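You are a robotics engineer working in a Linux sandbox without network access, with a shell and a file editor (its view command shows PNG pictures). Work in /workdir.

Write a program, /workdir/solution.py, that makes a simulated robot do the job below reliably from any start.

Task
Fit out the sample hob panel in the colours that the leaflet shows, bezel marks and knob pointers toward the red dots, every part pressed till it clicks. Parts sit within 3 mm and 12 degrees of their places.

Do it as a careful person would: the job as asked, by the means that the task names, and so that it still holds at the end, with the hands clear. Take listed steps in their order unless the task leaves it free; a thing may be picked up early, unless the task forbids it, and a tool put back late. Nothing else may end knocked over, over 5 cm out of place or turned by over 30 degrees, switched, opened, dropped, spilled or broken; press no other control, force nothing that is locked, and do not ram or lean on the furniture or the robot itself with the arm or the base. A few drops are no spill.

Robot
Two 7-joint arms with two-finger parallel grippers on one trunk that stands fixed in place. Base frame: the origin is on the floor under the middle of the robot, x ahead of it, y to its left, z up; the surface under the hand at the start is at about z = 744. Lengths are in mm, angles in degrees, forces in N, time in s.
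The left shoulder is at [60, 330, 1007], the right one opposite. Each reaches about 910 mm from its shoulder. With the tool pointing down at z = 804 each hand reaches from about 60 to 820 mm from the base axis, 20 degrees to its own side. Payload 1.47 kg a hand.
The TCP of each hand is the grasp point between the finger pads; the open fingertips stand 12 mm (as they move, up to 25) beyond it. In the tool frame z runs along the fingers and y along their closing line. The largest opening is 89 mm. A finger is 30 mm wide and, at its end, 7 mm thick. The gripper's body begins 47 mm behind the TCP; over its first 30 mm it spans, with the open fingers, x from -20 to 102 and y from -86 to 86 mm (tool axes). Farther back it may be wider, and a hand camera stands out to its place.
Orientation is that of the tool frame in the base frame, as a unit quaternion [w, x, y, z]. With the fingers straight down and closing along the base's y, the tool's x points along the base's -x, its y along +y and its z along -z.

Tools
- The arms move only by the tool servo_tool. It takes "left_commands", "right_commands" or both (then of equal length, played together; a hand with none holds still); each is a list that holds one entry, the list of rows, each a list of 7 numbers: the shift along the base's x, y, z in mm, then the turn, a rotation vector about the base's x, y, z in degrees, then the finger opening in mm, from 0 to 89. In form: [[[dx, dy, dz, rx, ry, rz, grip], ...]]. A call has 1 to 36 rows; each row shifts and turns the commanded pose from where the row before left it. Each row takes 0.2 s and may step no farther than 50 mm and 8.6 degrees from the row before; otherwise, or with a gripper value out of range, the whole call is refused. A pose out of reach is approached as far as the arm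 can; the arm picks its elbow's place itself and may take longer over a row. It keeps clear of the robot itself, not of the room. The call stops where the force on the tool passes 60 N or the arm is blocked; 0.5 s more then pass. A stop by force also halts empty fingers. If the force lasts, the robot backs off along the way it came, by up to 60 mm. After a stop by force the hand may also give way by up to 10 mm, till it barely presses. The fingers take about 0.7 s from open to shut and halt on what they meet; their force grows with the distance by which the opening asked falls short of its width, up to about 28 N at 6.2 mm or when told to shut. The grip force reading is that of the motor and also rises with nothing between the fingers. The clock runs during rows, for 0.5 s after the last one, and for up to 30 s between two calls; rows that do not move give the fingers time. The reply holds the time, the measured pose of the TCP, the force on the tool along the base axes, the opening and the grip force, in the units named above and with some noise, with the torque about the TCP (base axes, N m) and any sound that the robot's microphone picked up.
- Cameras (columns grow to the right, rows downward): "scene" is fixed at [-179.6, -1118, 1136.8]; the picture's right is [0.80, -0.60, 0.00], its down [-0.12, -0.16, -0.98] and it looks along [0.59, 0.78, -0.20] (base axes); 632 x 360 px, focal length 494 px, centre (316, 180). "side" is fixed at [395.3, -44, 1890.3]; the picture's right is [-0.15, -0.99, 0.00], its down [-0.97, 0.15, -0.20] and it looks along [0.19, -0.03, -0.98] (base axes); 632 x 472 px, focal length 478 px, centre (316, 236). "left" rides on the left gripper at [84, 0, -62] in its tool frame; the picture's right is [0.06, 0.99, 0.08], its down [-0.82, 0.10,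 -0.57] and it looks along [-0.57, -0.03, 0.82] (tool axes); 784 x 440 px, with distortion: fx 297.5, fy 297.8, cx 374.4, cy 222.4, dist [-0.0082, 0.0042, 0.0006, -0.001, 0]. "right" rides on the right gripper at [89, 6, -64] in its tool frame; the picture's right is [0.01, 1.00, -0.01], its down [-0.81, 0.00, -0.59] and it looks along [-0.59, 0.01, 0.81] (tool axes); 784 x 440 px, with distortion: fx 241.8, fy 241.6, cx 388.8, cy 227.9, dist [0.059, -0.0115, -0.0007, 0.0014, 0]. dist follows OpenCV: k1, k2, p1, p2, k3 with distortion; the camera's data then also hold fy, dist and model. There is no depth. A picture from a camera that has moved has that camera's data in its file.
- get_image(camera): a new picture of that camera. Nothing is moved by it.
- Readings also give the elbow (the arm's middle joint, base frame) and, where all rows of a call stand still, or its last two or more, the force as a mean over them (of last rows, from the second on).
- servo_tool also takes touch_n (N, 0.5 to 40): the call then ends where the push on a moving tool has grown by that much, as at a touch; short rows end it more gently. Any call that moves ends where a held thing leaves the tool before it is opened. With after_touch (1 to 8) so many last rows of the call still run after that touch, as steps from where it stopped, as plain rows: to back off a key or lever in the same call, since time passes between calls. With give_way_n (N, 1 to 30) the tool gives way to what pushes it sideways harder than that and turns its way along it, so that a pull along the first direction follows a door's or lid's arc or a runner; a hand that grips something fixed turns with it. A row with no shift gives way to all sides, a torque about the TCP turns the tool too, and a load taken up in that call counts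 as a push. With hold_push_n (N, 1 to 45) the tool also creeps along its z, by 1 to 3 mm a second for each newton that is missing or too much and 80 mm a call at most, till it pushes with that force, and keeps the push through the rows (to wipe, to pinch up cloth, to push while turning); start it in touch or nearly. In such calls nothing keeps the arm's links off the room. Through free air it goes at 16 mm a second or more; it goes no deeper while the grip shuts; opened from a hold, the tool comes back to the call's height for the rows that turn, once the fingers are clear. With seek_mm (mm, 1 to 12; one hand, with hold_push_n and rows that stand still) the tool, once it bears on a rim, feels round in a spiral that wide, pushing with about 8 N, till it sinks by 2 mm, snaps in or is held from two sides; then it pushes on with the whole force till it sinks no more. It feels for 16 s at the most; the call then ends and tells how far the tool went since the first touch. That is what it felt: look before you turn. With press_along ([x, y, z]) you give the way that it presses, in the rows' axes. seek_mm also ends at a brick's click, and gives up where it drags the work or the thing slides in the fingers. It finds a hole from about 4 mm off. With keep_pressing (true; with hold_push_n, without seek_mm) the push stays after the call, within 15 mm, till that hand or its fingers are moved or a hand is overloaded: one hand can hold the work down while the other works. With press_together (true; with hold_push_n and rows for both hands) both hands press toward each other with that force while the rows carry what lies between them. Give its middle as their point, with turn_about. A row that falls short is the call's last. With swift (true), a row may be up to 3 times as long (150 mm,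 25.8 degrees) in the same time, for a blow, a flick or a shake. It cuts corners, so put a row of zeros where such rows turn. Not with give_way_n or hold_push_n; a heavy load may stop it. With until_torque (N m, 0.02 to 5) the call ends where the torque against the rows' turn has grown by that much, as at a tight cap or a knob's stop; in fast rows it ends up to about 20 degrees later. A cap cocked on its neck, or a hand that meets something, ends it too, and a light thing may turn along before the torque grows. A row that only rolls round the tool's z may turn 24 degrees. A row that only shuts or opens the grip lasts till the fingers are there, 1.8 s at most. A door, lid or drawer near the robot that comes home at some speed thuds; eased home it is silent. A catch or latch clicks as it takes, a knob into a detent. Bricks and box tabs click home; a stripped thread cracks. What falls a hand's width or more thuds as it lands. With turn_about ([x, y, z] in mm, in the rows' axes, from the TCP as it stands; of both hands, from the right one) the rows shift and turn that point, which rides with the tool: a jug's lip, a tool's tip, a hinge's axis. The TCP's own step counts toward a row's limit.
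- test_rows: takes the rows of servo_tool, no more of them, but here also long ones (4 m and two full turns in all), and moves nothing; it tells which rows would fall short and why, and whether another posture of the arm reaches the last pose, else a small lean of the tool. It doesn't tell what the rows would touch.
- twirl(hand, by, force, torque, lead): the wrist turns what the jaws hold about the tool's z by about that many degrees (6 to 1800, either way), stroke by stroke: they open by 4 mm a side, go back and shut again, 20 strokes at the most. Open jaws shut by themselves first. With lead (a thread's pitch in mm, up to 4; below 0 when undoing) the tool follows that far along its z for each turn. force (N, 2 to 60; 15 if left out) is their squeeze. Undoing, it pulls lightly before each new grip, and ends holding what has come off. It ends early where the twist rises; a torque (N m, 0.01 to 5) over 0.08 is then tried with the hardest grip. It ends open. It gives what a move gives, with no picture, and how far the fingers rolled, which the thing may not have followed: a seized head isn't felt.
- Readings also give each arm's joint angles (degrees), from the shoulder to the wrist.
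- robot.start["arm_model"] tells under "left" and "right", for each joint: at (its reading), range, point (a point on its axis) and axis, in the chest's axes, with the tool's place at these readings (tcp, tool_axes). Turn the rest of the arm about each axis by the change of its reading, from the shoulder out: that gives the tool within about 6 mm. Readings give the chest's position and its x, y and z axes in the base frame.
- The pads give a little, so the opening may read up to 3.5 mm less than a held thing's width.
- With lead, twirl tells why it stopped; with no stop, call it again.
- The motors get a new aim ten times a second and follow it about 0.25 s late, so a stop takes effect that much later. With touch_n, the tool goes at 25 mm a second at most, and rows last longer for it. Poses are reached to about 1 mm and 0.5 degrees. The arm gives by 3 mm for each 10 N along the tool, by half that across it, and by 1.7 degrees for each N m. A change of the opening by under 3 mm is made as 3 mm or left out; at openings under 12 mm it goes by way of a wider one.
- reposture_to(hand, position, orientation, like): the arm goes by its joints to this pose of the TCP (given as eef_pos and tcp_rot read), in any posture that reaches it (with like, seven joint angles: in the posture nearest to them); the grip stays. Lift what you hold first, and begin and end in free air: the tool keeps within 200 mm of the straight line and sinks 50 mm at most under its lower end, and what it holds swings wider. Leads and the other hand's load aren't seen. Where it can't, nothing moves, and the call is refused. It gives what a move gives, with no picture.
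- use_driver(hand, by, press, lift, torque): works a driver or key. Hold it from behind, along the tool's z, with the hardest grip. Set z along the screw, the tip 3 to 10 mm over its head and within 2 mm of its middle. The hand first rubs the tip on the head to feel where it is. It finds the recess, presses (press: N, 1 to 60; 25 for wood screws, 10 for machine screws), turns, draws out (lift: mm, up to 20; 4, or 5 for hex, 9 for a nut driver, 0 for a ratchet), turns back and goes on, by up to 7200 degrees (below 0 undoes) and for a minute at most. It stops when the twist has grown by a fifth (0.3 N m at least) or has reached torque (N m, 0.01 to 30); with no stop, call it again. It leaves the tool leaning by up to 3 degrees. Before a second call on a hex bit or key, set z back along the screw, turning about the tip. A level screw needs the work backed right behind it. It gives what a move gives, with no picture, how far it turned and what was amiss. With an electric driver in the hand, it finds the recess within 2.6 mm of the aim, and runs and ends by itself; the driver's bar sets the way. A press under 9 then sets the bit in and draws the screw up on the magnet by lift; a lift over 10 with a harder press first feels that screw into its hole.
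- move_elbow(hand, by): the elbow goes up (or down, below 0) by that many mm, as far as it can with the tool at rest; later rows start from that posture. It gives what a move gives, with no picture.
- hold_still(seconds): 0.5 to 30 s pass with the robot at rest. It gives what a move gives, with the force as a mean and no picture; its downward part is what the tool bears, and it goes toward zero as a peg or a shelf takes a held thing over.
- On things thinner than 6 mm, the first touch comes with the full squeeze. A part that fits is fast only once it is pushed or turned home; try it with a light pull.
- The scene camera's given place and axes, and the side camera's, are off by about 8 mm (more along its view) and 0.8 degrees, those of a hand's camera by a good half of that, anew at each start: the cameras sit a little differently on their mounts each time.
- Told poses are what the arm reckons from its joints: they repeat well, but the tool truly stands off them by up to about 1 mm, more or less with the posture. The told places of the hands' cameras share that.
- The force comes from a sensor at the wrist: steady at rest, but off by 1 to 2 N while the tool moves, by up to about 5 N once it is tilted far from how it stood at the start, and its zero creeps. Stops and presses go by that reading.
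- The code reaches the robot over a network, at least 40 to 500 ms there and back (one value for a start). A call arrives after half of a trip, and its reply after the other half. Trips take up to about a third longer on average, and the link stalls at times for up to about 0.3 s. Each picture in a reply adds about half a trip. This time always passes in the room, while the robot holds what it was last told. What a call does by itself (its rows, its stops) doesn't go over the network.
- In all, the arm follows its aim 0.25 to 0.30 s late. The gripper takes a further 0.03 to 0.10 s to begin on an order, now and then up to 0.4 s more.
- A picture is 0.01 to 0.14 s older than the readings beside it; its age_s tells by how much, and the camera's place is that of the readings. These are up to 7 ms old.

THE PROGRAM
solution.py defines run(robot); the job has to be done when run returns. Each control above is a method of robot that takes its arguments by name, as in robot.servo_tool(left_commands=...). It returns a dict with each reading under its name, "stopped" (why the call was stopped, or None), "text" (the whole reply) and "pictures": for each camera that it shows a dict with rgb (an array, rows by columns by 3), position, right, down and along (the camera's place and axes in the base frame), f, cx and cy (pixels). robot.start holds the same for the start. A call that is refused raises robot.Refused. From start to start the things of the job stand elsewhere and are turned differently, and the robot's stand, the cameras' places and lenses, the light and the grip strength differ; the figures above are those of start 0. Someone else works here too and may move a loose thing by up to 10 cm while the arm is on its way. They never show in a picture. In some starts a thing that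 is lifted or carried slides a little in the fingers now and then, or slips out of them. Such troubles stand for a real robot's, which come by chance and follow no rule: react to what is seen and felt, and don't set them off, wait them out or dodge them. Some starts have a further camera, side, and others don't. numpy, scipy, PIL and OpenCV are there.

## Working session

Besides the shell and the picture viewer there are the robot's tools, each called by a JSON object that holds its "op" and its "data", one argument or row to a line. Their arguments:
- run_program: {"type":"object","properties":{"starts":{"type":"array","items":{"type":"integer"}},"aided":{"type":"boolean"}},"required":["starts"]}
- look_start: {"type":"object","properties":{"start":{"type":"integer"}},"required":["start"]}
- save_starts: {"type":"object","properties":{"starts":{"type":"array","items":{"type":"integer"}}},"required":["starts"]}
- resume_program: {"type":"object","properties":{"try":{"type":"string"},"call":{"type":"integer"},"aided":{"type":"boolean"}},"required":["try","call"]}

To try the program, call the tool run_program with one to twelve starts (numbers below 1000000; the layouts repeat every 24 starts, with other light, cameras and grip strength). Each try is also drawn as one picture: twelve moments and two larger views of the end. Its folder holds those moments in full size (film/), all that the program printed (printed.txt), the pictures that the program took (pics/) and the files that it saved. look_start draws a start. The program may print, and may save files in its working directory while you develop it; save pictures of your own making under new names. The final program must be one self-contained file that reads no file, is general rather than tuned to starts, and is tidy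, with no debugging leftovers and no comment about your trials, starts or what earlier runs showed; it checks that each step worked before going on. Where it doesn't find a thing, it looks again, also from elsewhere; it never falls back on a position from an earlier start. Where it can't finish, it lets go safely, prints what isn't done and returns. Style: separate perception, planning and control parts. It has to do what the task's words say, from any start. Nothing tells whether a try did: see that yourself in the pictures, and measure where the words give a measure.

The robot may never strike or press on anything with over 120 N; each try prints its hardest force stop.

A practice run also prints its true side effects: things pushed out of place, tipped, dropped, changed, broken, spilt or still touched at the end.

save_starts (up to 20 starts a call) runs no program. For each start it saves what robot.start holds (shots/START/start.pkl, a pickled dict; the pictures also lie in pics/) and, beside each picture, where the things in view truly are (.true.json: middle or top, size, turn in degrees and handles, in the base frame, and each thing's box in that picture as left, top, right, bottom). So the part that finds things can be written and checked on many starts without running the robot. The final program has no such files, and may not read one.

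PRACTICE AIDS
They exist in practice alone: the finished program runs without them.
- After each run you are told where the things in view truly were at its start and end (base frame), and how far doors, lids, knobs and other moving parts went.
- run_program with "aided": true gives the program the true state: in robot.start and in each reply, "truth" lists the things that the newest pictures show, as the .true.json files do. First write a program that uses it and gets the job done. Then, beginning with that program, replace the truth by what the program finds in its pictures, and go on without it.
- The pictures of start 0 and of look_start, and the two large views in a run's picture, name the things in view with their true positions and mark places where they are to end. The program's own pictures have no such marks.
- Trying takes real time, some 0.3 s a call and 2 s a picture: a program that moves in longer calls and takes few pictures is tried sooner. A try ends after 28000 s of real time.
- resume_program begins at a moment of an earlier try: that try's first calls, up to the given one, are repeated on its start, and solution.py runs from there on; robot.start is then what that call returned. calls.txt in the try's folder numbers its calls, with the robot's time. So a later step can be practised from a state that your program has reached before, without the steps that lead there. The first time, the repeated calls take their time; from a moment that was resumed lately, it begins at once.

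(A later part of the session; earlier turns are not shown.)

```bash
cd /workdir && cat src/50_parts.py src/60_plan.py
```

```text
# ---- The loose parts ------------------------------------------------------------------

GOOD_MATCH = 0.55


class Patch:
    """A small square of a level plane as one view shows it, on which outlines can be drawn."""

    def __init__(self, view, centre, reach, step):
        self.view, self.centre, self.step = view, centre, step
        self.half = int(reach / step)
        span = np.arange(-self.half, self.half + 1) * step
        pixels = view.project(centre + level_grid(span, span))
        self.pixels = np.clip(pixels, -10, 4000).astype(np.float32)

    def sample(self, image):
        return cv2.remap(image, self.pixels, None, cv2.INTER_LINEAR)

    def outline(self, points):
        """The mask of what a convex solid through these points covers."""
        rays = points - self.view.position
        hits = self.view.position + rays * (self.centre[2] - self.view.position[2]) / rays[:, 2:]
        mask = np.zeros(self.pixels.shape[:2], np.uint8)
        fill_hull(mask, (hits - self.centre)[:, :2] / self.step + self.half)
        return mask

    def around(self, mask, width):
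        return cv2.dilate(mask, disc(width / self.step)) - mask

    def mean_under(self, mask, layer, seen, play):
        """The layer's mean under the mask for each shift within the play, and the share seen."""
        n = int(play / self.step)
        kernel = np.float32(mask[n:-n, n:-n])
        total = cv2.matchTemplate(layer * seen, kernel, cv2.TM_CCORR)
        count = cv2.matchTemplate(seen, kernel, cv2.TM_CCORR)
        return total / np.maximum(count, 1.0), count / max(kernel.sum(), 1.0)

    def best_shift(self, scores):
        """The best score and its shift, between the steps."""
        top = scores.max()
        row, column = ndimage.center_of_mass(np.maximum(scores - top + 0.015, 0.0))
        middle = scores.shape[0] // 2
        return float(top), np.array([column - middle, row - middle, 0.0]) * self.step


def rim(radius, z):
    return radius * direction(np.arange(0.0, 360.0, 10.0)) + z * UP


def body_points(kind, angle=0.0):
    """Points at scale 1 whose hull is an upright part with its foot at the origin."""
    if kind.length:
        half_length, half_width = kind.length / 2, kind.width / 2
        corners = box_corners((-half_length, half_length), (-half_width, half_width),
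                              (0.0, kind.height))
        return corners @ turn("z", angle).T
    return np.concatenate([rim(radius, z) for radius, z in kind.profile])


def surface_layers(hues):
    """For each look that a part can have, how much each pixel fits it."""
    dim = hues.dark + hues.grey - hues.pale
    return {"grey": hues.grey, "dim": dim, "warm": hues.warm, "cool": hues.cool,
            "ringed": dim + hues.warm, "amber": hues.warm * (1 - hues.red * 0.4) + 0.8 * hues.pale}


LOOKS = {"grey": (BEZEL, KNOB, CAP), "dim": (KNOB,), "warm": (KNOB, CAP), "cool": (KNOB, CAP),
         "ringed": (KEY,), "amber": (LENS,)}


def hue_of(rgb):
    return float(cv2.cvtColor(np.float32([[rgb]]) / 255, cv2.COLOR_RGB2HSV)[0, 0, 0])


class PartFinder:
    """Matches the outlines of the kit's parts against one view."""

    def __init__(self, view, scale, hidden=()):
        self.view, self.scale = view, scale
        self.hues = Hues(view)
        self.layers = surface_layers(self.hues)
        self.seen = self.hues.seen * view.cover(hidden, 2)

    def blobs(self, look, grid, allowed, step):
        """The middles of the patches of one look that are wide enough to be a part."""
        mask = (self.view.sample(self.layers[look] * self.seen, grid) > 0.5) & allowed
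        if look == "grey":
            mask = ndimage.binary_fill_holes(cv2.morphologyEx(np.uint8(mask), cv2.MORPH_CLOSE,
                                                              disc(2)))
        depth = cv2.GaussianBlur(cv2.distanceTransform(np.uint8(mask), cv2.DIST_L2, 5), (0, 0), 2)
        peaks = (depth == cv2.dilate(depth, disc(16 / step))) & (depth * step > 4.5)
        return grid[peaks & (depth * step < 40)]

    def match(self, kind, look, foot, angles, play, step):
        """The best place and turn of an upright part near a point, and its colour there."""
        scale = self.scale
        patch = Patch(self.view, foot + scale * kind.height * UP, 2.0 * kind.radius + 8 + play, step)
        seen, layer = patch.sample(self.seen), patch.sample(self.layers[look])

        def outline(points):
            return patch.outline(foot + scale * points)

        def contrast(inside, outside, values):
            fill, share = patch.mean_under(inside, values, seen, play)
            spill, _ = patch.mean_under(outside, values, seen, play)
            return (fill - spill) * ramp(share, 0.3, 0.7)

        results = []
        for angle in angles:
            points = body_points(kind, angle)
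            inside = whole = outline(points)
            outside = patch.around(whole, 4.0)
            if kind in (BEZEL, LENS):
                inside = outline(points[points[:, 2] == kind.height])
                outside = patch.around(inside, 4.0)
            if kind is BEZEL:
                bore = outline(rim(BEZEL_BORE, kind.height))
                inside, outside = inside - bore, outside + bore
            if kind is LENS:
                outside = patch.around(whole, 4.0)
            scores = contrast(inside, outside, layer)
            if kind is KEY:
                ring = outline(rim(7.3, kind.height)) - outline(rim(4.8, kind.height))
                marked = contrast(ring, whole - ring, patch.sample(self.hues.warm))
                scores = (0.7 * scores + 0.4 * marked) * ramp(marked, 0.05, 0.25)
            results.append((*patch.best_shift(scores), angle, inside))
        score, shift, angle, inside = max(results, key=lambda result: result[0])
        weight = (inside * layer * seen)[..., None] + 1e-9
        colour = (patch.sample(self.view.rgb) * weight).sum(axis=(0, 1)) / weight.sum()
        return Part(kind, foot + shift, angle=angle, score=score), colour

    def identify(self, kind, look, foot, palette):
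        """The part of this kind and look near a point, or None."""
        part, _ = self.match(kind, look, foot, np.arange(0.0, 180.0, 15.0) if kind.length else [0.0],
                             12.0, 1.2)
        if part.score < GOOD_MATCH - 0.12:
            return None
        angles = part.angle + np.arange(-9.0, 9.1, 1.5) if kind.length else [0.0]
        part, colour = self.match(kind, look, part.foot, angles, 3.0, 0.5)
        names = palette.get(kind, {})
        if names and look in ("grey", "dim"):
            part.colour = "white" if look == "grey" else "black"
        elif names:
            part.hue = hue_of(colour)
            part.colour = min((name for name in names if names[name] is not None),
                              key=lambda name: abs(wrap(names[name] - part.hue)))
        if not kind.length:
            part.angle = self.mark_angle(part) if kind.pointed else None
        return part if part.score >= GOOD_MATCH else None

    def find_all(self, table_z, on_table, palette):
        """All upright parts that the view shows well on the part of the table that is asked for."""
        step, height = 2.0, self.view.position[2] - table_z
        span = np.arange(-1.5 * height, 1.5 * height, step)
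        grid = at_height(self.view.position, table_z + 12.0) + level_grid(span, span)
        allowed = on_table(grid) & (np.hypot(span[:, None], span) < 1.5 * height)
        candidates = [self.identify(kind, look, at_height(blob, table_z), palette)
                      for look, kinds in LOOKS.items()
                      for blob in self.blobs(look, grid, allowed, step) for kind in kinds]
        parts = []
        for part in sorted(filter(None, candidates), key=lambda p: -p.score - p.kind.radius / 100):
            if all(level_distance(part.foot, other.foot)
                   > 0.4 * (part.kind.width + other.kind.width) for other in parts):
                parts.append(part)
        return [part for part in parts if self.shows(part)]

    def shows(self, part):
        """Whether the part's place and a margin round it lie in plain sight."""
        if level_distance(part.foot, self.view.position) > 1.3 * (self.view.position - part.foot)[2]:
            return False
        edge = part.foot + self.scale * rim(part.kind.radius + 4, part.kind.height / 2)
        return self.view.sample(self.hues.seen, edge[None]).mean() > 0.85

    def is_bare(self, part):
        """Whether the view shows nothing but table where the part should be."""
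        top = part.foot + self.scale * rim(0.4 * part.kind.width, part.kind.height)
        bare = self.view.sample(self.hues.table * self.seen, top[None])
        return self.shows(part) and bare.mean() > 0.8

    def mark_angle(self, part):
        return self.bezel_mark(part) if part.kind is BEZEL else self.knob_pointer(part)

    def bezel_mark(self, part):
        """The heading of the red triangle on a bezel's top, or None."""
        angles = np.arange(360.0)
        grid = np.linspace(19.0, 24.5, 8)[:, None, None] * direction(angles) + BEZEL.height * UP
        grid = part.foot + self.scale * grid
        rgb = self.view.sample(self.view.rgb, grid)
        redness = ((rgb[..., 0] - rgb[..., 1]) * self.view.sample(self.hues.seen, grid)).mean(axis=0)
        redness = ndimage.gaussian_filter1d(redness - np.median(redness), 4, mode="wrap")
        return float(angles[redness.argmax()]) if redness.max() > 8 else None

    def knob_pointer(self, part):
        """The heading of a knob's pointer, which is dark on the white knob and else white."""
        patch = Patch(self.view, part.foot + self.scale * KNOB.height * UP, 44.0, 0.5)
        if part.colour == "white":
            layer = ramp(self.hues.level, -0.1, -0.5) * (1 - self.hues.table)
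        else:
            layer = self.hues.pale
        evidence = patch.sample((layer - 0.3) * self.hues.seen)
        body = patch.outline(part.foot + self.scale * np.concatenate([rim(17.0, 2.0),
                                                                      rim(16.5, KNOB.height)]))
        rib = box_corners((16.5, 20.3), (-2.0, 2.0), (4.0, 26.4))
        tab = box_corners((14.0, 20.3), (-2.0, 2.0), (26.4,))
        toward_camera = heading(self.view.position - part.foot)
        angles, scores = np.arange(0.0, 360.0, 1.5), []
        for angle in angles:
            side, top = (patch.outline(part.foot + self.scale * corners @ turn("z", angle).T)
                         for corners in (rib, tab))
            if abs(wrap(angle - toward_camera)) > 90:
                side &= 1 - body
            scores.append((evidence * (side | top)).sum() + (evidence * top).sum())
        scores = ndimage.gaussian_filter1d(scores, 1.0, mode="wrap") * patch.step ** 2
        return float(angles[scores.argmax()]) if scores.max() > 2 else None


# ======================================================================================
# Planning
# ======================================================================================

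ARM_REACH = 632.0   # from the shoulder to the wrist, short of the full stretch
MAX_ROLL = 150.0    # of the last joint, short of its end
LEANS = (0.0, 15.0, 25.0, 35.0, 45.0, 55.0, 65.0)


@dataclass
class Stance:
    """A pose of the tool with its closing line level."""

    position: np.ndarray
    yaw: float
    lean: float = 0.0

    @property
    def axes(self):
        return tool_axes(self.yaw, self.lean)

    def shifted(self, shift):
        return Stance(self.position + shift, self.yaw, self.lean)

    def at_height(self, z):
        return Stance(at_height(self.position, z), self.yaw, self.lean)


@dataclass(eq=False)
class Seat:
    kind: Kind
    u: float
    colour: str = ""
    under: "Seat" = None  # the seat that has to be filled first
    filled: bool = False
    clicked: bool = False

    @property
    def name(self):
        place = f" at place {SPINDLE_U.index(self.u) + 1}" if self.u in SPINDLE_U else ""
        return f"{self.colour} {self.kind.name}{place}".strip()


@dataclass
class Grasp:
    stance: Stance
    width: float
    opening: float


def plan_steps(knob_colours, cap_colours):
    """The seats, grouped in the leaflet's steps."""
    bezels = [Seat(BEZEL, u) for u in SPINDLE_U]
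    knobs = [Seat(KNOB, seat.u, colour, seat) for seat, colour in zip(bezels, knob_colours)]
    caps = [Seat(CAP, seat.u, colour, seat) for seat, colour in zip(knobs, cap_colours)]
    return [bezels, knobs, caps, [Seat(KEY, STUD_U), Seat(LENS, TIMER_U)]]


def azimuth(hand, point):
    return heading(np.asarray(point)[:2] - SHOULDER[hand][:2])


def roll_of(hand, stance):
    """The last joint's angle, roughly: zero with the camera on the side away from the shoulder."""
    return wrap(stance.yaw - azimuth(hand, stance.position))


def stretch(hand, stance):
    """How far the wrist stands from the shoulder."""
    along = stance.axes[:, 2]
    flange = stance.position - 247.0 * along - SHOULDER[hand]
    ahead = flange @ along
    return math.hypot(ahead, np.linalg.norm(flange - ahead * along) - 76.0)


def in_reach(hand, stance, spare=0.0):
    return (230.0 < stretch(hand, stance) < ARM_REACH - spare
            and abs(roll_of(hand, stance)) <= MAX_ROLL
            and SIDE[hand] * stance.position[1] > -270.0)


def parking(hand):
    return Stance(np.array([330.0, 570.0 * SIDE[hand], 1030.0]), 20.0 * SIDE[hand])


def gripper_points(gap):
    """Points on the gripper's outside, in the tool frame."""
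    points = [box_corners(np.linspace(*xs, 7), ys, np.linspace(*zs, 3))
              for xs, ys, zs in gripper_blocks(gap)]
    points.append(box_corners((-38.0, 38.0), (-60.0, 0.0, 60.0), (-47.0, -150.0)))
    points.append(box_corners((60.0, 85.0, 112.0), (-35.0, 0.0, 35.0), (-47.0, -110.0)))
    return np.concatenate(points)


@dataclass
class World:
    """What is known of the table."""

    panel: Panel
    leaflet: Leaflet
    parts: list = field(default_factory=list)
    seats: list = field(default_factory=list)
    palette: dict = field(default_factory=lambda: {KNOB: dict(KNOB_COLOURS), CAP: dict(CAP_COLOURS)})

    @property
    def scale(self):
        return self.panel.scale

    @property
    def table_z(self):
        return self.panel.table_z

    def foot_of(self, seat):
        return self.panel.to_base([seat.u, 0.0, seat.kind.seat_height])

    def on_table(self, points):
        """Which points lie on the work table, in front of the leaflet."""
        along, behind, _ = np.moveaxis((points - self.leaflet.foot) @ turn("z", self.leaflet.yaw),
                                       -1, 0)
        beside = np.abs(along) > self.leaflet.width / 2
        return ((behind < np.where(beside, 120.0, 0.0)) & (points[..., 0] > 270.0)
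                & (np.linalg.norm((points - self.panel.middle)[..., :2], axis=-1) < 680.0))

    def posts(self):
        """What stands on the panel, as the foot, radius and height of upright cylinders."""
        shapes = [(u, 0.0, 3.0, SPINDLE_HEIGHT) for u in SPINDLE_U] + [(STUD_U, 0.0, 4.0, 11.0)]
        shapes += [(u, 0.0, 15.0, 8.0) for u in SPINDLE_U]
        shapes += [(seat.u, seat.kind.seat_height, seat.kind.radius, seat.kind.height)
                   for seat in self.seats if seat.filled]
        return [(self.panel.to_base([u, 0.0, z]), self.scale * radius, self.scale * height)
                for u, z, radius, height in shapes]

    def fixtures(self):
        """The panel, what is on it and the leaflet, as convex solids that hide the table."""
        box = box_corners(PANEL_U, (-PANEL_V, PANEL_V), (-PANEL_HEIGHT, 0.0))
        posts = [foot + np.concatenate([rim(radius, 0.0)[::4], rim(radius, height)[::4]])
                 for foot, radius, height in self.posts()]
        return [self.panel.to_base(box), self.leaflet.corners, *posts]

    def clearance(self, points, ignore=None):
        """The distance of each point from the nearest thing on the table."""
        def apart(*gaps):
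            gaps = np.array(gaps)
            return np.linalg.norm(np.maximum(gaps, 0.0), axis=0) + np.minimum(gaps.max(axis=0), 0.0)

        u, v, w = self.panel.from_base(points).T
        across, _, out = self.leaflet.from_base(points).T
        distances = [self.scale * apart(PANEL_U[0] - u, u - PANEL_U[1], np.abs(v) - PANEL_V, w),
                     apart(np.abs(across) - self.leaflet.width / 2, out) - 5.0]
        cylinders = self.posts()
        for part in self.parts:
            if part is ignore:
                continue
            if part.kind.length:
                x, y, z = ((points - part.foot) @ turn("z", part.angle) / self.scale).T
                distances.append(self.scale * apart(np.abs(x) - part.kind.length / 2,
                                                    np.abs(y) - part.kind.width / 2,
                                                    z - part.kind.height))
            else:
                cylinders.append((part.foot, self.scale * part.kind.radius,
                                  self.scale * part.kind.height))
        for foot, radius, height in cylinders:
            offset = points - foot
            distances.append(apart(np.hypot(offset[:, 0], offset[:, 1]) - radius,
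                                   offset[:, 2] - height))
        return np.min(distances, axis=0)

    def free_height(self, start, end, radius=60.0):
        """The top of the highest thing near the straight way between two points."""
        way = np.linspace(start, end, 30)[:, :2]
        tops = [foot[2] + height for foot, size, height in self.posts()
                if np.linalg.norm(way - foot[:2], axis=1).min() < size + radius]
        return max([self.table_z + self.scale * (KNOB.height + 2.0), *tops])

    def observe(self, view):
        """Takes in what a view shows of the loose parts, and returns the parts seen."""
        finder = PartFinder(view, self.scale, self.fixtures())
        seen = finder.find_all(self.table_z, self.on_table, self.palette)
        kept = []
        for old in self.parts:
            rivals = [new for new in seen if level_distance(new.foot, old.foot)
                      < 0.4 * (new.kind.width + old.kind.width)]
            if rivals and all(new.name != old.name and new.score < old.score for new in rivals):
                seen = [new for new in seen if new not in rivals]
                kept.append(old)
            elif not rivals and not finder.is_bare(old):
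                kept.append(old)
        self.parts = kept + seen
        return seen

    def parts_for(self, seat):
        return [part for part in self.parts if (part.kind, part.colour) == (seat.kind, seat.colour)]


def hands_over(point, spare=0.0):
    """The hands that reach a point with the fingers straight down, the nearer one first."""
    hands = sorted(SIDE, key=lambda hand: level_distance(point, SHOULDER[hand]))
    return [hand for hand in hands
            if in_reach(hand, Stance(point + 70.0 * UP, azimuth(hand, point)), spare)]


def fitting_hands(world, part, seat):
    """The hands that can take a part straight from where it lies to its seat."""
    return [hand for hand in hands_over(world.foot_of(seat)) if hand in hands_over(part.foot, 4.0)]


def choose_task(world, seats, busy_hand):
    """The seat to fill next and the part for it, with the fewest hand-overs and changes of hand."""
    parts = list({part: None for seat in seats for part in world.parts_for(seat)})
    costs = np.full((len(seats), len(parts)), 1e6)
    for (i, seat), (j, part) in itertools.product(enumerate(seats), enumerate(parts)):
        if part in world.parts_for(seat):
            costs[i, j] = (level_distance(part.foot, world.foot_of(seat)) - 5000 * part.score
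                           + 1000 * (not fitting_hands(world, part, seat)))
    tasks = [(seats[i], parts[j]) for i, j in zip(*linear_sum_assignment(costs)) if costs[i, j] < 1e6]

    def effort(task):
        seat, part = task
        nearest = min(SIDE, key=lambda hand: level_distance(part.foot, SHOULDER[hand]))
        return busy_hand not in (fitting_hands(world, part, seat) or [nearest])

    return min(tasks, key=effort, default=(seats[0], None))


def seat_yaws(world, kind, grasp_yaw, part_angle):
    """The tool's yaws that turn a part, gripped like this, the right way on its seat."""
    if kind.length:
        return world.panel.yaw + grasp_yaw - part_angle + np.array([0.0, 180.0])
    if kind.pointed:
        return np.array([world.panel.dots_heading + grasp_yaw - part_angle])
    across = np.array([0.0, 15.0, -15.0, 180.0, 165.0, -165.0])
    return world.panel.dots_heading + across + (90.0 if kind is KEY else 0.0)


def choose_seat_yaw(world, hand, seat, grasp_yaw, part_angle):
    """The easiest of those yaws, and the roll that it takes."""
    ahead = azimuth(hand, world.foot_of(seat))
    yaw = min(seat_yaws(world, seat.kind, grasp_yaw, part_angle), key=lambda y: abs(wrap(y - ahead)))
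    return yaw, wrap(yaw - ahead)


def grasp_stance(world, part, yaw, lean, width):
    """The tool's pose that has the pads at the part's middle and the fingertips off the table."""
    axes = tool_axes(yaw, lean)
    if lean:
        corner = part.foot + 2.0 * UP - math.copysign(3.0, lean) * direction(yaw)
        return Stance(corner - axes @ [-math.copysign(14.0, lean), 0.0, tip_length(width)], yaw, lean)
    return Stance(part.foot + (world.scale * part.kind.grip_height + tip_length(width)) * UP, yaw)


def grasp_turns(part):
    """The tool's yaws against a part's own angle, each with the width gripped and a cost."""
    kind = part.kind
    if kind.length:
        return [(0.0, kind.width, 0.0), (180.0, kind.width, 0.0),
                (90.0, kind.length, 4.0), (-90.0, kind.length, 4.0)]
    turns = np.arange(-180.0, 180.0, 10.0)
    sideways = np.abs(wrap(turns, 180.0)) * (part.angle is not None)
    limit = 40.0 if kind is KNOB else 90.0
    return [(t, kind.width, (s / limit) ** 2) for t, s in zip(turns, sideways) if s <= limit]


def plan_grasp(world, hand, part, present_yaw, seat=None):
    """The best clear grasp: upright and fit for the seat, or without one, leaning if need be."""
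    angle = part.angle or 0.0
    for lean in LEANS[:1] if seat else LEANS:
        options = []
        turns = grasp_turns(part)
        if lean and part.kind is KNOB:
            turns = [(t, part.kind.width, 3.0 * (abs(wrap(t, 180.0)) > 40.0))
                     for t in np.arange(-180.0, 180.0, 10.0)]
        for offset, width, cost in turns:
            width = width * world.scale
            stance = grasp_stance(world, part, wrap(angle + offset), lean, width)
            if not (in_reach(hand, stance) and in_reach(hand, stance.shifted(60.0 * UP))):
                continue
            rolls = [roll_of(hand, stance)]
            if seat and not (part.kind.pointed and part.angle is None):
                rolls.append(choose_seat_yaw(world, hand, seat, stance.yaw, angle)[1])
            if abs(rolls[-1]) > MAX_ROLL:
                continue
            cost += sum((roll / 110.0) ** 4 for roll in rolls) + abs(rolls[0] - rolls[-1]) / 300.0
            cost += min(abs(wrap(stance.yaw - present_yaw)), 30.0) / 30.0
            for margin in (6.0, 3.5):
                opening = width + 2 * margin + (4.0 if part.kind is KNOB else 0.0)
                points = stance.position + gripper_points(opening) @ stance.axes.T
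                room = world.clearance(points, ignore=part).min()
                if room > 1.0:
                    options.append((cost + 12.0 / room + (6.0 - margin), Grasp(stance, width, opening)))
        if options:
            return min(options, key=lambda option: option[0])[1]
    return None


def plan_set_down(world, hand, held, stance, takers):
    """A stance that sets a held part on a free spot, from which one of the takers can pick it."""
    hang = (held.foot - stance.position) @ turn("z", stance.yaw)
    spots = world.panel.to_base(level_grid(np.arange(-200.0, 500.0, 15.0),
                                           np.arange(-170.0, 171.0, 10.0), -PANEL_HEIGHT))
    spots = spots[world.on_table(spots)]
    room = np.minimum(world.clearance(spots) - world.scale * held.kind.radius, 45.0)
    way = np.linalg.norm(spots - at_height(stance.position, world.table_z), axis=1)
    for index in np.argsort(way / 25.0 - room):
        spot = spots[index]
        if room[index] < 12.0 or not set(takers) & set(hands_over(spot, 25.0)):
            continue
        for roll in (np.clip(roll_of(hand, stance), -120.0, 120.0), 0.0, 60.0, -60.0):
            yaw = azimuth(hand, spot) + roll
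            down = Stance(spot - turn("z", yaw) @ hang, yaw, stance.lean)
            points = down.position + gripper_points(2 * held.kind.radius + 14) @ down.axes.T
            if in_reach(hand, down, 15.0) and world.clearance(points).min() > 4.0:
                return down, spot
    raise Trouble("there is no free spot on the table")


def plan_way(world, hand, start, goal, hang):
    """Stances that lead up, over the things on the table and down; the load hangs that far."""
    z = world.free_height(start.position, goal.position) + hang + 12.0
    first, last = (end.at_height(max(z, end.position[2])) for end in (start, goal))

    def drawn_in(stance):
        excess = level_distance(stance.position, SHOULDER[hand]) - 640.0
        return stance.shifted(-max(excess, 0.0) * direction(azimuth(hand, stance.position)))

    way = [first, last, goal]
    if abs(start.lean - goal.lean) > 12.0 or (goal.lean and abs(wrap(start.yaw - goal.yaw)) > 45.0):
        way[1:1] = [drawn_in(end) for end in (first, last) if abs(end.lean) > 5.0]
    return way


def survey_stances(hand, again=False):
    """Stances from which a hand's camera takes in its half of the table."""
    side = SIDE[hand]
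    if again:
        return [Stance(np.array([x, side * y, 990.0]), 0.0, 20.0)
                for x, y in ((430.0, 480.0), (430.0, 130.0), (650.0, 130.0), (650.0, 480.0))]
    return [Stance(np.array([560.0, side * y, 1020.0]), -90.0 * side, 15.0)
            for y in (470.0, 260.0, 50.0)]


def calibration_stances(hand, panel):
    """Stances over the spindles that differ in roll, height and lean."""
    over = panel.to_base([105.0, 0.0, 0.0])
    ahead = azimuth(hand, over)
    over = over - max(level_distance(over, SHOULDER[hand]) - 660.0, 0.0) * direction(ahead)
    side = SIDE[hand]
    return [Stance(over + 210.0 * UP - 30.0 * direction(ahead), ahead - 50.0 * side, 25.0),
            Stance(over + 105.0 * UP, ahead - 120.0 * side),
            Stance(over + 150.0 * UP, ahead - 40.0 * side),
            Stance(over + 100.0 * UP - 30.0 * direction(ahead), ahead + 20.0 * side, 30.0),
            Stance(over + 90.0 * UP, ahead + 50.0 * side),
            Stance(over + 120.0 * UP, ahead + 120.0 * side)]


def reading_stance(leaflet, hand, mount, distance):
    """A stance that has the chart in front of the camera, which sits at mount in the tool frame."""
    options = []
    for yaw, lean, slant in itertools.product(range(-180, 180, 10), range(-45, 1, 15), (18, 26, 34)):
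        axes = tool_axes(yaw, lean)
        sight = axes @ [-math.sin(math.radians(slant)), 0.0, math.cos(math.radians(slant))]
        stance = Stance(leaflet.chart - distance * sight - axes @ mount, yaw, lean)
        facing = -sight @ leaflet.axes[:, 2]
        if facing > 0.7 and in_reach(hand, stance, 5.0):
            points = stance.position + gripper_points(OPEN) @ axes.T
            if (leaflet.from_base(points)[:, 2].min() > 25.0
                    and points[:, 2].min() > leaflet.foot[2] + 60.0):
                options.append((facing, stance))
    return max(options, key=lambda option: option[0])[1] if options else None
```

```bash
cd /workdir && cat src/70_control.py src/80_job.py dev/tail.py dev/build.sh dev/lib.py dev/t2.py
```

```text
# ======================================================================================
# Control
# ======================================================================================

JOINT_STIFFNESS = 1000.0 * np.array([1400.0, 1400.0, 930.0, 930.0, 930.0, 750.0, 750.0])  # N mm/rad
TOOL_GIVE = np.diag([0.15, 0.15, 0.3])  # mm/N with the fingers straight down
ROW_TURN = 8.3
ROWS_A_CALL = 36


class Slipped(Trouble):
    """The held part left the fingers."""


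class Arm:
    """One arm with its gripper and camera. It keeps track of the pose last commanded."""

    def __init__(self, robot, hand):
        self.robot, self.hand = robot, hand
        self.model = robot.start["arm_model"][hand]
        self.mount_error, self.tint = np.zeros(6), None
        self.sounds = []
        self._read(robot.start)
        self.aim, self.aim_axes = self.position, self.axes
        self.grip = min(self.gap, OPEN)

    def _read(self, reply):
        self.position = np.array(reply[f"{self.hand}_eef_pos"], float)
        self.axes = Rotation.from_quat(np.roll(reply[f"{self.hand}_tcp_rot"], -1)).as_matrix()
        self.force = np.array(reply[f"{self.hand}_contact_force"], float)
        self.gap = float(reply[f"{self.hand}_finger_gap"])
        self.joints = np.array(reply[f"{self.hand}_joint angles"], float)
        self._listen(reply)

    def _listen(self, reply):
        self.sounds += [line for line in reply["text"].splitlines() if line.startswith("heard")]

    def heard_click(self):
        return any("snap" in sound or "click" in sound for sound in self.sounds)

    @staticmethod
    def _stance(position, axes):
        return Stance(position, wrap(heading(axes[:, 1]) + 90.0), heading([-axes[2, 2], axes[2, 0]]))

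    @property
    def stance(self):
        return self._stance(self.position, self.axes)

    def look(self, raw=False):
        reply = self.robot.get_image(camera=self.hand)
        self._listen(reply)
        view = View(reply["pictures"][self.hand], self.hand, self.position, self.axes, self.gap)
        return view if raw else view.corrected(self.mount_error, self.tint)

    def play(self, steps, **options):
        """Runs rows of shifts and turns, and returns why they were stopped, if they were."""
        rows = [[*map(float, step), float(self.grip)] for step in steps]
        reply = self.robot.servo_tool(**{f"{self.hand}_commands": [rows]}, **options)
        self._read(reply)
        stopped = reply["stopped"] or ""
        shift = np.sum(rows, axis=0)[:3]
        self.aim = self.aim + shift
        for row in rows:
            self.aim_axes = turn_by(row[3:6]) @ self.aim_axes
        if "on the row's line" in stopped:
            self.aim = self.aim + shift * (shift @ (self.position - self.aim)) / (shift @ shift)
        elif stopped or "hold_push_n" in options or "out of reach" in reply["text"]:
            self.aim, self.aim_axes = self.position, self.axes
        return stopped

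    def _steps_to(self, goal, pace):
        """Rows to a stance, which roll the last joint the way round that its range allows."""
        start = self._stance(self.aim, self.aim_axes)
        joint = SIDE[self.hand] * self.joints[6]
        rolls = joint + wrap(roll_of(self.hand, start) - joint), roll_of(self.hand, goal)
        for count in itertools.count(int(np.linalg.norm(goal.position - self.aim) / pace) + 1):
            places = np.linspace(self.aim, goal.position, count + 1)
            turns = zip(places, np.linspace(*rolls, count + 1),
                        np.linspace(start.lean, goal.lean, count + 1))
            axes = [tool_axes(azimuth(self.hand, place) + roll, lean) for place, roll, lean in turns]
            axes[0] = self.aim_axes
            turns = np.array([turn_between(a, b) for a, b in zip(axes, axes[1:])])
            if np.linalg.norm(turns[1:], axis=1).max(initial=0.0) < ROW_TURN and (
                    count > 1 or np.linalg.norm(turns[0]) < ROW_TURN):
                break
        steps = np.hstack([np.diff(places, axis=0), turns])
        pieces = int(np.linalg.norm(turns[0]) / ROW_TURN) + 1
        return np.vstack([np.tile(steps[0] / pieces, (pieces, 1)), steps[1:]])

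    def is_at(self, goal, mm, degrees):
        return (np.linalg.norm(goal.position - self.position) < mm
                and np.linalg.norm(turn_between(self.axes, goal.axes)) < degrees)

    def move(self, goal, pace=45.0):
        """Goes straight to a stance through free air."""
        for last_try in (False, True):
            steps = self._steps_to(goal, pace)
            for first in range(0, len(steps), ROWS_A_CALL):
                stopped = self.play(steps[first:first + ROWS_A_CALL])
                if stopped:
                    raise Trouble(f"the {self.hand} hand was {stopped}")
            if self.is_at(goal, 6.0, 3.0):
                return
            if not last_try:
                self.raise_elbow()
        raise Trouble(f"the {self.hand} hand does not reach {np.round(goal.position)}")

    def follow(self, way):
        for stance in way:
            if not self.is_at(stance, 3.0, 1.5):
                self.move(stance)

    def move_exactly(self, goal):
        """Goes to a stance close by, allowing for how far the arm now stands off its aim."""
        self.move(goal.shifted(np.clip(self.aim - self.position, -2.0, 2.0)), pace=15.0)

    def raise_elbow(self):
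        try:
            self._read(self.robot.move_elbow(hand=self.hand, by=150))
        except self.robot.Refused:
            pass
        self.aim, self.aim_axes = self.position, self.axes

    def shift(self, shift, pace=15.0, **options):
        count = min(int(np.linalg.norm(shift) / pace) + 1, ROWS_A_CALL)
        return self.play([[*(np.asarray(shift) / count), 0.0, 0.0, 0.0]] * count, **options)

        self.grip = float(np.clip(opening, 0.0, OPEN))
        return self.play([np.zeros(6)])

    def feel_down(self, depth, force=2.5, pace=1.5):
        """Lowers the tool until it touches something; tells whether it did."""
        return bool(self.shift(-depth * UP, pace, touch_n=force))

    def seek(self, radius, force):
        """Lets the held part feel for its seat in a spiral and sink into it."""
        return self.play([np.zeros(6)] * 3, hold_push_n=force, seek_mm=radius)

    def _jacobian(self):
        """How the tool shifts and turns with each joint."""
        rotation, offset, axes, points = np.eye(3), np.zeros(3), [], []
        for axis, point, angle in zip(self.model["axis"], self.model["point"],
                                      self.joints - self.model["at"]):
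            axes.append(rotation @ axis)
            points.append(rotation @ point + offset)
            joint = turn_by(axes[-1] * angle)
            rotation, offset = joint @ rotation, joint @ (offset - points[-1]) + points[-1]
        tcp = rotation @ self.model["tcp"] + offset
        return np.vstack([np.cross(axes, tcp - np.array(points)).T, np.transpose(axes)])

    def change_load(self, change):
        """Changes the force on a tool that bears on something, aiming off by the arm's give."""
        jacobian = self._jacobian()
        give = jacobian @ (jacobian[:3].T @ change / JOINT_STIFFNESS)
        step = -np.concatenate([give[:3] + TOOL_GIVE @ change, np.degrees(give[3:])])
        count = int(np.linalg.norm(step[:3]) / 2.5) + 1
        return self.play([step / count] * count + [np.zeros(6)])

    def press_until_click(self, forces):
        """From a light touch, pushes straight down in steps until it clicks, then eases off."""
        zero = self.force
        for force in forces:
            stopped = self.change_load(force * UP - (self.force - zero))
            if stopped or self.heard_click():
                break
        self.change_load(zero - self.force)


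# ======================================================================================
# The job
# ======================================================================================

PRESS_FORCES = (10.0, 18.0, 26.0, 34.0, 42.0, 50.0)


class Job:
    def __init__(self, robot):
        self.arms = {hand: Arm(robot, hand) for hand in SIDE}
        self.arm = None
        self.world = None
        self.steps = []

    # ---- Moving about ----

    def use(self, hand):
        """Makes a hand the working one, with the other one out of its way."""
        if self.arm is not self.arms[hand]:
            self.park(next(arm for arm in self.arms.values() if arm.hand != hand))
            self.arm = self.arms[hand]

    def park(self, arm):
        if self.world:
            arm.follow(plan_way(self.world, arm.hand, arm.stance, parking(arm.hand), 40.0))
        else:
            arm.follow([parking(arm.hand)])

    def travel(self, goal, hang=28.0):
        hang += 8.0 * (max(abs(goal.lean), abs(self.arm.stance.lean)) > 5.0)
        self.arm.follow(plan_way(self.world, self.arm.hand, self.arm.stance, goal, hang))

    def tour(self, hand, stances):
        self.use(hand)
        views = []
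        for stance in stances:
            self.arm.move(stance)
            views.append(self.arm.look(raw=True))
        return views

    # ---- Getting to know the table ----

    def survey(self):
        views = [view for hand in SIDE for view in self.tour(hand, survey_stances(hand))]
        panel = find_panel(views)
        close = [view for hand in reversed(SIDE)
                 for view in self.tour(hand, calibration_stances(hand, panel))]
        panel, errors, counts, miss = calibrate(views + close, panel)
        note("cal", panel, errors, counts, miss)
        for hand, arm in self.arms.items():
            arm.mount_error = errors[hand]
            arm.tint = plate_tint([v.corrected(errors[hand]) for v in close if v.hand == hand], panel)
        views = [view.corrected(errors[view.hand], self.arms[view.hand].tint) for view in views]
        leaflet = find_leaflet(views, panel)
        note("leaflet", leaflet)
        self.world = World(panel, leaflet)
        for view in views:
            self.world.observe(view)

    def read_leaflet(self):
        leaflet = self.world.leaflet
        hands = sorted(SIDE, key=lambda hand: level_distance(leaflet.chart, SHOULDER[hand]))
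        for distance, hand in itertools.product((150.0, 175.0, 210.0), hands):
            stance = reading_stance(leaflet, hand, np.array([88.0, 0.0, -63.0]), distance)
            if stance:
                self.use(hand)
                back = stance.shifted(leaflet.axes[:, 2] * 90.0)
                self.arm.follow([back, stance])
                note("read", hand, stance, distance)
                self.arm.look()
                self.arm.follow([back])
                break
        self.steps = plan_steps(["black", "white", "red", "purple"],
                                ["yellow", "blue", "white", "orange"])
        self.world.seats = [seat for step in self.steps for seat in step]

    # ---- Taking a part ----

    def approach(self, part, seat):
        """Hovers by a part until a close look confirms it; returns the part as seen and a grasp."""
        world, arm = self.world, self.arm
        for looks in range(6):
            grasp = plan_grasp(world, arm.hand, part, arm.stance.yaw, seat)
            if grasp is None:
                return part, None
            hover = grasp.stance.at_height(world.table_z + 72.0)
            if not hover.lean and in_reach(arm.hand, hover.shifted(-20.0 * direction(hover.yaw))):
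                hover = hover.shifted(-20.0 * direction(hover.yaw))
            if looks and arm.is_at(hover, 15.0, 25.0):
                return part, grasp
            arm.grip = min(grasp.opening + 10.0, OPEN)
            self.travel(hover)
            seen = [new for new in world.observe(arm.look()) if new.name == part.name]
            if not seen:
                world.parts = [other for other in world.parts if other is not part]
                raise Trouble(f"the {part.name} is not where it was")
            part = min(seen, key=lambda new: level_distance(new.foot, part.foot))
        raise Trouble(f"the {part.name} can't be made out")

    def pick(self, part, grasp):
        """Grips and lifts a part; returns where its foot and angle are against the tool."""
        world, arm = self.world, self.arm
        arm.grip = grasp.opening
        arm.move(grasp.stance.at_height(arm.position[2]))
        depth = world.scale * (part.kind.height - part.kind.grip_height * (not grasp.stance.lean)) + 4
        arm.move_exactly(grasp.stance.shifted(depth * UP))
        arm.feel_down(arm.position[2] - grasp.stance.position[2], force=5.0, pace=3.0)
        if arm.position[2] > grasp.stance.position[2] + 2.5:
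            raise Trouble(f"the fingers met something beside the {part.name}")
        arm.set_grip(0.0)
        if abs(arm.gap - grasp.width) > (5.0 if grasp.stance.lean else 2.0):
            raise Trouble(f"the fingers closed to {arm.gap} mm on the {part.name}")
        world.parts.remove(part)
        stance = arm.stance
        hang = (part.foot - stance.position) @ turn("z", stance.yaw) * [1.0, 0.0, 1.0]
        twist = (part.angle or 0.0) - stance.yaw
        if part.kind.length:
            twist -= wrap(twist, 90.0)
        return hang, twist

    def hand_over(self, part, takers):
        hand = min(SIDE, key=lambda hand: level_distance(part.foot, SHOULDER[hand]))
        self.use(hand)
        world, arm = self.world, self.arm
        part, grasp = self.approach(part, None)
        if grasp is None:
            raise Trouble(f"the {part.name} can't be gripped")
        hang, twist = self.pick(part, grasp)
        down, spot = plan_set_down(world, hand, part, arm.stance, takers)
        self.travel(down.shifted(42.0 * UP), -hang[2])
        world.observe(arm.look())
        arm.move(down.shifted(8.0 * UP))
        arm.feel_down(14.0)
        arm.set_grip(grasp.opening + 4.0)
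        part.foot, part.angle = spot, None if part.angle is None else down.yaw + twist
        world.parts.append(part)
        arm.move(down.shifted(45.0 * UP))

    # ---- Fitting a part ----

    def insert(self, part, seat, hang, twist):
        world, arm = self.world, self.arm
        yaw, _ = choose_seat_yaw(world, arm.hand, seat, 0.0, twist)
        home = Stance(world.foot_of(seat) - turn("z", yaw) @ hang, yaw)
        arm.move(arm.stance.shifted(42.0 * UP))
        arm.look()
        self.travel(home.at_height(world.free_height(home.position, home.position) - hang[2] + 12),
                    -hang[2])
        arm.look()
        lead_in = world.scale * seat.kind.lead_in
        arm.sounds.clear()
        arm.move_exactly(home.shifted((lead_in + 5.0) * UP))
        arm.feel_down(lead_in + 8.0, force=2.0)
        for radius in (3.0, 3.0, 5.0):
            note("proud", arm.position - home.position)
            if arm.position[2] - home.position[2] < 2.8:
                break
            arm.seek(radius, 4.5)
        else:
            raise Trouble(f"the {seat.name} does not go in")
        arm.set_grip(arm.gap + 8.0)
        seat.filled = True

    def press(self, seat):
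        world, arm = self.world, self.arm
        gap = world.scale * seat.kind.press_gap
        top = Stance(world.foot_of(seat) + (world.scale * seat.kind.height + tip_length(gap)) * UP,
                     arm.stance.yaw)
        arm.move(top.shifted(30.0 * UP))
        arm.look()
        if not arm.heard_click():
            arm.grip = gap
            arm.move_exactly(top.shifted(6.0 * UP))
            arm.feel_down(9.0)
            note("top", arm.position - top.position)
            arm.press_until_click(PRESS_FORCES)
            note("top after", arm.position - top.position)
            arm.move(top.shifted(20.0 * UP))
        seat.clicked = arm.heard_click()

    def fit(self, seat, part):
        world = self.world
        hands = fitting_hands(world, part, seat)
        if hands:
            self.use(self.arm.hand if self.arm.hand in hands else hands[0])
            part, grasp = self.approach(part, seat)
            if grasp:
                self.insert(part, seat, *self.pick(part, grasp))
                self.press(seat)
                return
        self.hand_over(part, hands_over(world.foot_of(seat)))

    def work(self):
        self.survey()
        self.read_leaflet()
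        for step in self.steps:
            for _ in range(10):
                seats = [seat for seat in step if not seat.filled]
                if not seats:
                    break
                seat, part = choose_task(self.world, seats, self.arm.hand)
                note("===", seat.name, part)
                try:
                    if part is None:
                        raise Trouble("no part")
                    self.fit(seat, part)
                except Trouble as trouble:
                    print(trouble)
                    note("TROUBLE", trouble)
                    self.arm.look()
                    self.arm.set_grip(self.arm.gap + 10.0)
                    self.arm.move(self.arm.stance.at_height(900.0))
                    self.arm.set_grip(OPEN)
                    self.world.observe(self.arm.look())
        self.park(self.arm)
        print("not clicked:", [seat.name for seat in self.world.seats if not seat.clicked])


def run(robot):
    Job(robot).work()


# DEV TAIL
import pickle as _pk, time as _tm
np.set_printoptions(suppress=True, precision=1, linewidth=300)
_S = dict(n=0, truth=None, job=None, calls=0)
def note(*a):
    with open('trace.txt', 'a') as f: print(*a, file=f)
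class _Spy:
    def __init__(s, r): s.r = r; s.start = r.start; s.Refused = r.Refused
    def __getattr__(s, name):
        def call(**kw):
            r = getattr(s.r, name)(**kw); _S['reply'] = r; _S['calls'] += 1
            if r.get('truth'): _S['truth'] = r['truth']
            if name == 'get_image': return r
            h = kw.get('hand') or ('left' if 'left_commands' in kw else 'right')
            std = ('stopped in', 'stops so far', 't:', 'left_', 'right_', 'chest', 'left joints', 'right joints')
            note(f"#{_S['calls']}", h[0], '' if name == 'servo_tool' else name, 't', r['t'], 'p', np.array(r[h + '_eef_pos']), 'F', np.array(r[h + '_contact_force']), 'g', r[h + '_finger_gap'], 'q', np.round(r[h + '_joint angles']).astype(int),
                 *[f'{k}={v}' for k, v in kw.items() if 'commands' not in k], (r['stopped'] or '').split('; the comm')[0].replace('the force on the tool changed by as much as was asked', 'TOUCH').replace('it sank and bears again, or is held from two sides', 'SANK').split('):')[-1], *[l for l in r['text'].split('\n') if not l.startswith(std)])
            return r
        return call
_look = Arm.look
def _look2(s, raw=False):
    v = _look(s, raw); _S['n'] += 1; w = _S['job'].world
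    import sys; who = sys._getframe(1).f_code.co_name
    pic = dict(_S['reply']['pictures'][s.hand]); pic['rgb'] = cv2.imencode('.png', pic['rgb'])[1]
    _pk.dump(dict(tag=who, hand=s.hand, pic=pic, truth=_S['reply'].get('truth'), p=s.position, R=s.axes, gap=s.gap, err=s.mount_error, tint=s.tint,
                  panel=w and vars(w.panel), leaflet=w and vars(w.leaflet), filled=w and [(x.kind.name, x.u) for x in w.seats if x.filled]), open('log%03d.pkl' % _S['n'], 'wb'))
    near = ''
    if _S['reply'].get('truth') and w:
        t = min(_S['truth'], key=lambda t: np.linalg.norm((np.array(t['centre']) - s.position) * [1, 1, .5]))
        near = (t['name'], ((np.array(t['centre']) - s.position) @ s.axes).round(1).tolist(), 'rel', round(wrap(t['yaw'] + 90 - s.stance.yaw)), 'yaw', t['yaw'], 'tilt', t['tilt'])
    note(f"#{_S['calls']}", 'look', _S['n'], who, *near)
    return v
Arm.look = _look2
def run(robot):
    _S['job'] = j = Job(_Spy(robot)); t = _tm.time(); c = _tm.process_time()
    try: j.work()
    finally: note('real', round(_tm.time() - t), 'cpu', round(_tm.process_time() - c)); print('panel', j.world and j.world.panel)
#!/bin/bash
cd /workdir; cat src/*.py > solution.py
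[ -n "$1" ] && cat dev/tail.py >> solution.py
[ -n "$2" ] && cat $2 >> solution.py
python3 -m py_compile solution.py && wc -l solution.py
import glob, pickle, json, time, sys, os
exec(''.join(open(f).read() for f in sorted(glob.glob('/workdir/src/*.py'))))
np.set_printoptions(suppress=True, precision=2, linewidth=200)
def logs(d): return [pickle.load(open(f, 'rb')) for f in sorted(glob.glob(d + '/log*.pkl'))]
def mkview(l, cal=None):
    pic = dict(l['pic'])
    if pic['rgb'].ndim < 3: pic['rgb'] = cv2.imdecode(pic['rgb'], 1)
    v = View(pic, l['hand'], l['p'], l['R'], l['gap'])
    return v.corrected(*cal[l['hand']]) if cal else v
def calof(L): return {l['hand']: (l['err'], l['tint']) for l in L}
def mkworld(L, l=None):
    w = World(Panel(**L[-1]['panel']), Leaflet(**L[-1]['leaflet']))
    w.seats = [s for st in plan_steps(["black", "white", "red", "purple"], ["yellow", "blue", "white", "orange"]) for s in st]
    for s in w.seats: s.filled = bool(l and l['filled']) and (s.kind.name, s.u) in l['filled']
    return w
KN = {'knob bezel': BEZEL, 'hob knob': KNOB, 'centre cap': CAP, 'timer lens': LENS, 'spark key': KEY}
def startviews(i):
    s = pickle.load(open(f'/workdir/shots/{i}/start.pkl', 'rb'))
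    return [View(s['pictures'][h], h, np.array(s[h + '_eef_pos']), Rotation.from_quat(np.roll(s[h + '_tcp_rot'], -1)).as_matrix(), s[h + '_finger_gap']) for h in SIDE]
def bgr(a): return np.ascontiguousarray(np.clip(a, 0, 255).astype(np.uint8)[..., ::-1])
def sheet(ims, cols, out='/workdir/view/a.png'):
    ims = list(ims); h = max(i.shape[0] for i in ims); w = max(i.shape[1] for i in ims)
    ims = [cv2.copyMakeBorder(i, 0, h - i.shape[0], 0, w - i.shape[1], 0) for i in ims]
    while len(ims) % cols: ims.append(ims[0] * 0)
    cv2.imwrite(out, np.vstack([np.hstack(ims[r:r + cols]) for r in range(0, len(ims), cols)]))
def label(im, t, p=(2, 11), c=(0, 255, 255)): cv2.putText(im, str(t), (int(p[0]), int(p[1])), 0, .4, c, 1); return im
exec(open('dev/lib.py').read())
for st in (0,25,50,75):
    L=logs(f'runs/004_start{st}'); V=[mkview(l) for l in L]; p=find_panel(V); p,e,c,r=calibrate(V,p)
    V=[v.corrected(e[v.hand]) for v in V]
    w=World(p,find_leaflet(V,p)); t=time.time()
    for v in V: w.observe(v)
    print(st,w.leaflet,len(w.parts),round(time.time()-t,1))
    T={tuple(t['centre']):t for l in L for t in l['truth']}
    for q in w.parts:
        t=min(T.values(),key=lambda t:level_distance(t['centre'],q.foot))
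        print(q.name,round(q.score,2),round(level_distance(t['centre'],q.foot)),'' if q.angle is None else round(wrap(q.angle-t['yaw']-90*q.kind.pointed,360 if q.kind.pointed else 180)),end=' | ')
    print()
```

```bash
cd /workdir && sed -i 's/points\[points\[:, 2\] == kind.height\]/points[points[:, 2] > kind.height \/ 2]/' src/50_parts.py && python3 dev/t2.py
```

```text
0 Leaflet(foot=array([852.92,  -3.  , 740.07]), yaw=-90.56608300719762, width=432.02108562057293) 15 4.8
blue cap 0.9 5  | timer lens 0.86 6 1 | bezel 0.83 6 1 | yellow cap 0.73 5  | bezel 0.57 5 0 | yellow cap 0.61 302  | white knob 0.8 5 0 | bezel 0.65 6 0 | red knob 0.59 6  | purple knob 0.91 6 2 | spark key 0.84 5  | white cap 0.75 6  | black knob 0.89 4 -2 | red knob 0.8 5 1 | bezel 0.56 5 1 | 
25 Leaflet(foot=array([887.78, 192.  , 735.57]), yaw=-83.96617401148647, width=392.1726320373354) 15 3.7
timer lens 0.8 7 1 | blue cap 0.9 6  | white cap 0.86 6  | bezel 0.71 4 -1 | bezel 0.83 6 -1 | bezel 0.77 5 0 | bezel 0.62 5 2 | yellow cap 0.67 220  | black knob 0.88 4 4 | purple knob 0.85 5 2 | white knob 0.84 5 1 | yellow cap 0.82 5  | red knob 0.88 4 0 | orange cap 0.85 5  | spark key 0.9 4  | 
50 Leaflet(foot=array([830.69, 102.  , 731.66]), yaw=-87.67586385419891, width=456.3754140817213) 14 4.4
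bezel 0.72 3 -4 | timer lens 0.89 1 0 | bezel 0.81 1 -1 | orange cap 0.81 1  | yellow cap 0.76 2  | blue cap 0.9 2  | bezel 0.71 1 2 | bezel 0.68 1 0 | purple knob 0.9 2 -1 | black knob 0.87 1 4 | spark key 0.89 1  | white knob 0.68 1  | white cap 0.71 2  | red knob 0.91 2 -1 | 
75 Leaflet(foot=array([829.09,  70.5 , 737.18]), yaw=-83.6565137027565, width=425.60582138068406) 14 4.0
timer lens 0.58 5 0 | bezel 0.83 5 2 | bezel 0.84 4 3 | bezel 0.83 5 -2 | white knob 0.88 6 1 | blue cap 0.91 7  | orange cap 0.86 6  | spark key 0.85 7  | bezel 0.65 6 0 | red knob 0.92 5 0 | black knob 0.9 5 0 | purple knob 0.86 5 0 | white cap 0.88 6  | yellow cap 0.82 5  | 
```

```bash
cd /workdir && dev/build.sh dev && cat dev/tr.sh
```

```text
1483 solution.py
#!/bin/bash
sed -E -e 's/ q \[[^]]*\]//' -e 's/ T \[[^]]*\]//' -e 's/ e \[[^]]*\] \[[^]]*\]//' -e "s/\['stopped[^']*'/[/" -e 's/\["stopped[^"]*"/[/' -e 's/ \((left|right) hand\): the force on the tool changed by as much as was asked[^[]*/ TOUCH /' -e 's/  +/ /g'
```

{"op": "run_program", "data": {
  "starts": [2],
  "aided": true
}}

```text
start 2: the program crashed; ended at 84 s after 44 calls; force stops 0; side effects: none; picture: runs/008_start2/film.png
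truly, at the start (base frame, mm): knob bezel middle [415.0, 333.0, 737.0], turned 83.0 degrees; knob bezel middle [738.0, 168.0, 737.0], turned -110.0 degrees; knob bezel middle [716.0, -87.0, 737.0], turned 139.0 degrees; knob bezel middle [447.0, -6.0, 737.0], turned 77.0 degrees; hob knob middle [661.0, -248.0, 746.0], turned 172.0 degrees; hob knob middle [584.0, -310.0, 746.0], turned 48.0 degrees; hob knob middle [696.0, -441.0, 746.0], turned -11.0 degrees; hob knob middle [664.0, -139.0, 746.0], turned -47.0 degrees; centre cap middle [497.0, 146.0, 739.0], turned 84.0 degrees; centre cap middle [675.0, 98.0, 739.0], turned -68.0 degrees; centre cap middle [779.0, -260.0, 739.0], turned 97.0 degrees; centre cap middle [744.0, 312.0, 739.0], turned 33.0 degrees; timer lens middle [587.0, 303.0, 740.0], turned -37.0 degrees; spark key middle [364.0, -184.0, 741.0], turned 23.0 degrees
truly, at the end (base frame, mm): knob bezel middle [415.0, 333.0, 737.0], turned 83.0 degrees; knob bezel middle [738.0, 168.0, 737.0], turned -110.0 degrees; knob bezel middle [716.0, -87.0, 737.0], turned 139.0 degrees; knob bezel middle [447.0, -6.0, 737.0], turned 77.0 degrees; hob knob middle [661.0, -248.0, 746.0], turned 172.0 degrees; hob knob middle [584.0, -310.0, 746.0], turned 48.0 degrees; hob knob middle [696.0, -441.0, 746.0], turned -11.0 degrees; hob knob middle [664.0, -139.0, 746.0], turned -47.0 degrees; centre cap middle [497.0, 146.0, 739.0], turned 84.0 degrees; centre cap middle [675.0, 98.0, 739.0], turned -68.0 degrees; centre cap middle [779.0, -260.0, 739.0], turned 97.0 degrees; centre cap middle [744.0, 312.0, 739.0], turned 33.0 degrees; timer lens middle [587.0, 303.0, 740.0], turned -37.0 degrees; spark key middle [364.0, -184.0, 741.0], turned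 23.0 degrees; leaflet middle [928.0, 108.0, 876.0], turned -88.0 degrees
panel Panel(origin=array([572. , 183.2, 754.5]), yaw=np.float64(-87.90227954952908), scale=np.float64(0.9928803202071402))
Traceback (most recent call last):
  File "solution.py", line 1482, in run
    try: j.work()
         ~~~~~~^^
  File "solution.py", line 1419, in work
    self.read_leaflet()
    ~~~~~~~~~~~~~~~~~^^
  File "solution.py", line 1292, in read_leaflet
    self.arm.follow([back, stance])
    ~~~~~~~~~~~~~~~^^^^^^^^^^^^^^^^
  File "solution.py", line 1166, in follow
    self.move(stance)
    ~~~~~~~~~^^^^^^^^
  File "solution.py", line 1161, in move
    raise Trouble(f"the {self.hand} hand does not reach {np.round(goal.position)}")
<run_path>.Trouble: the right hand does not reach [830. -19. 892.]
```

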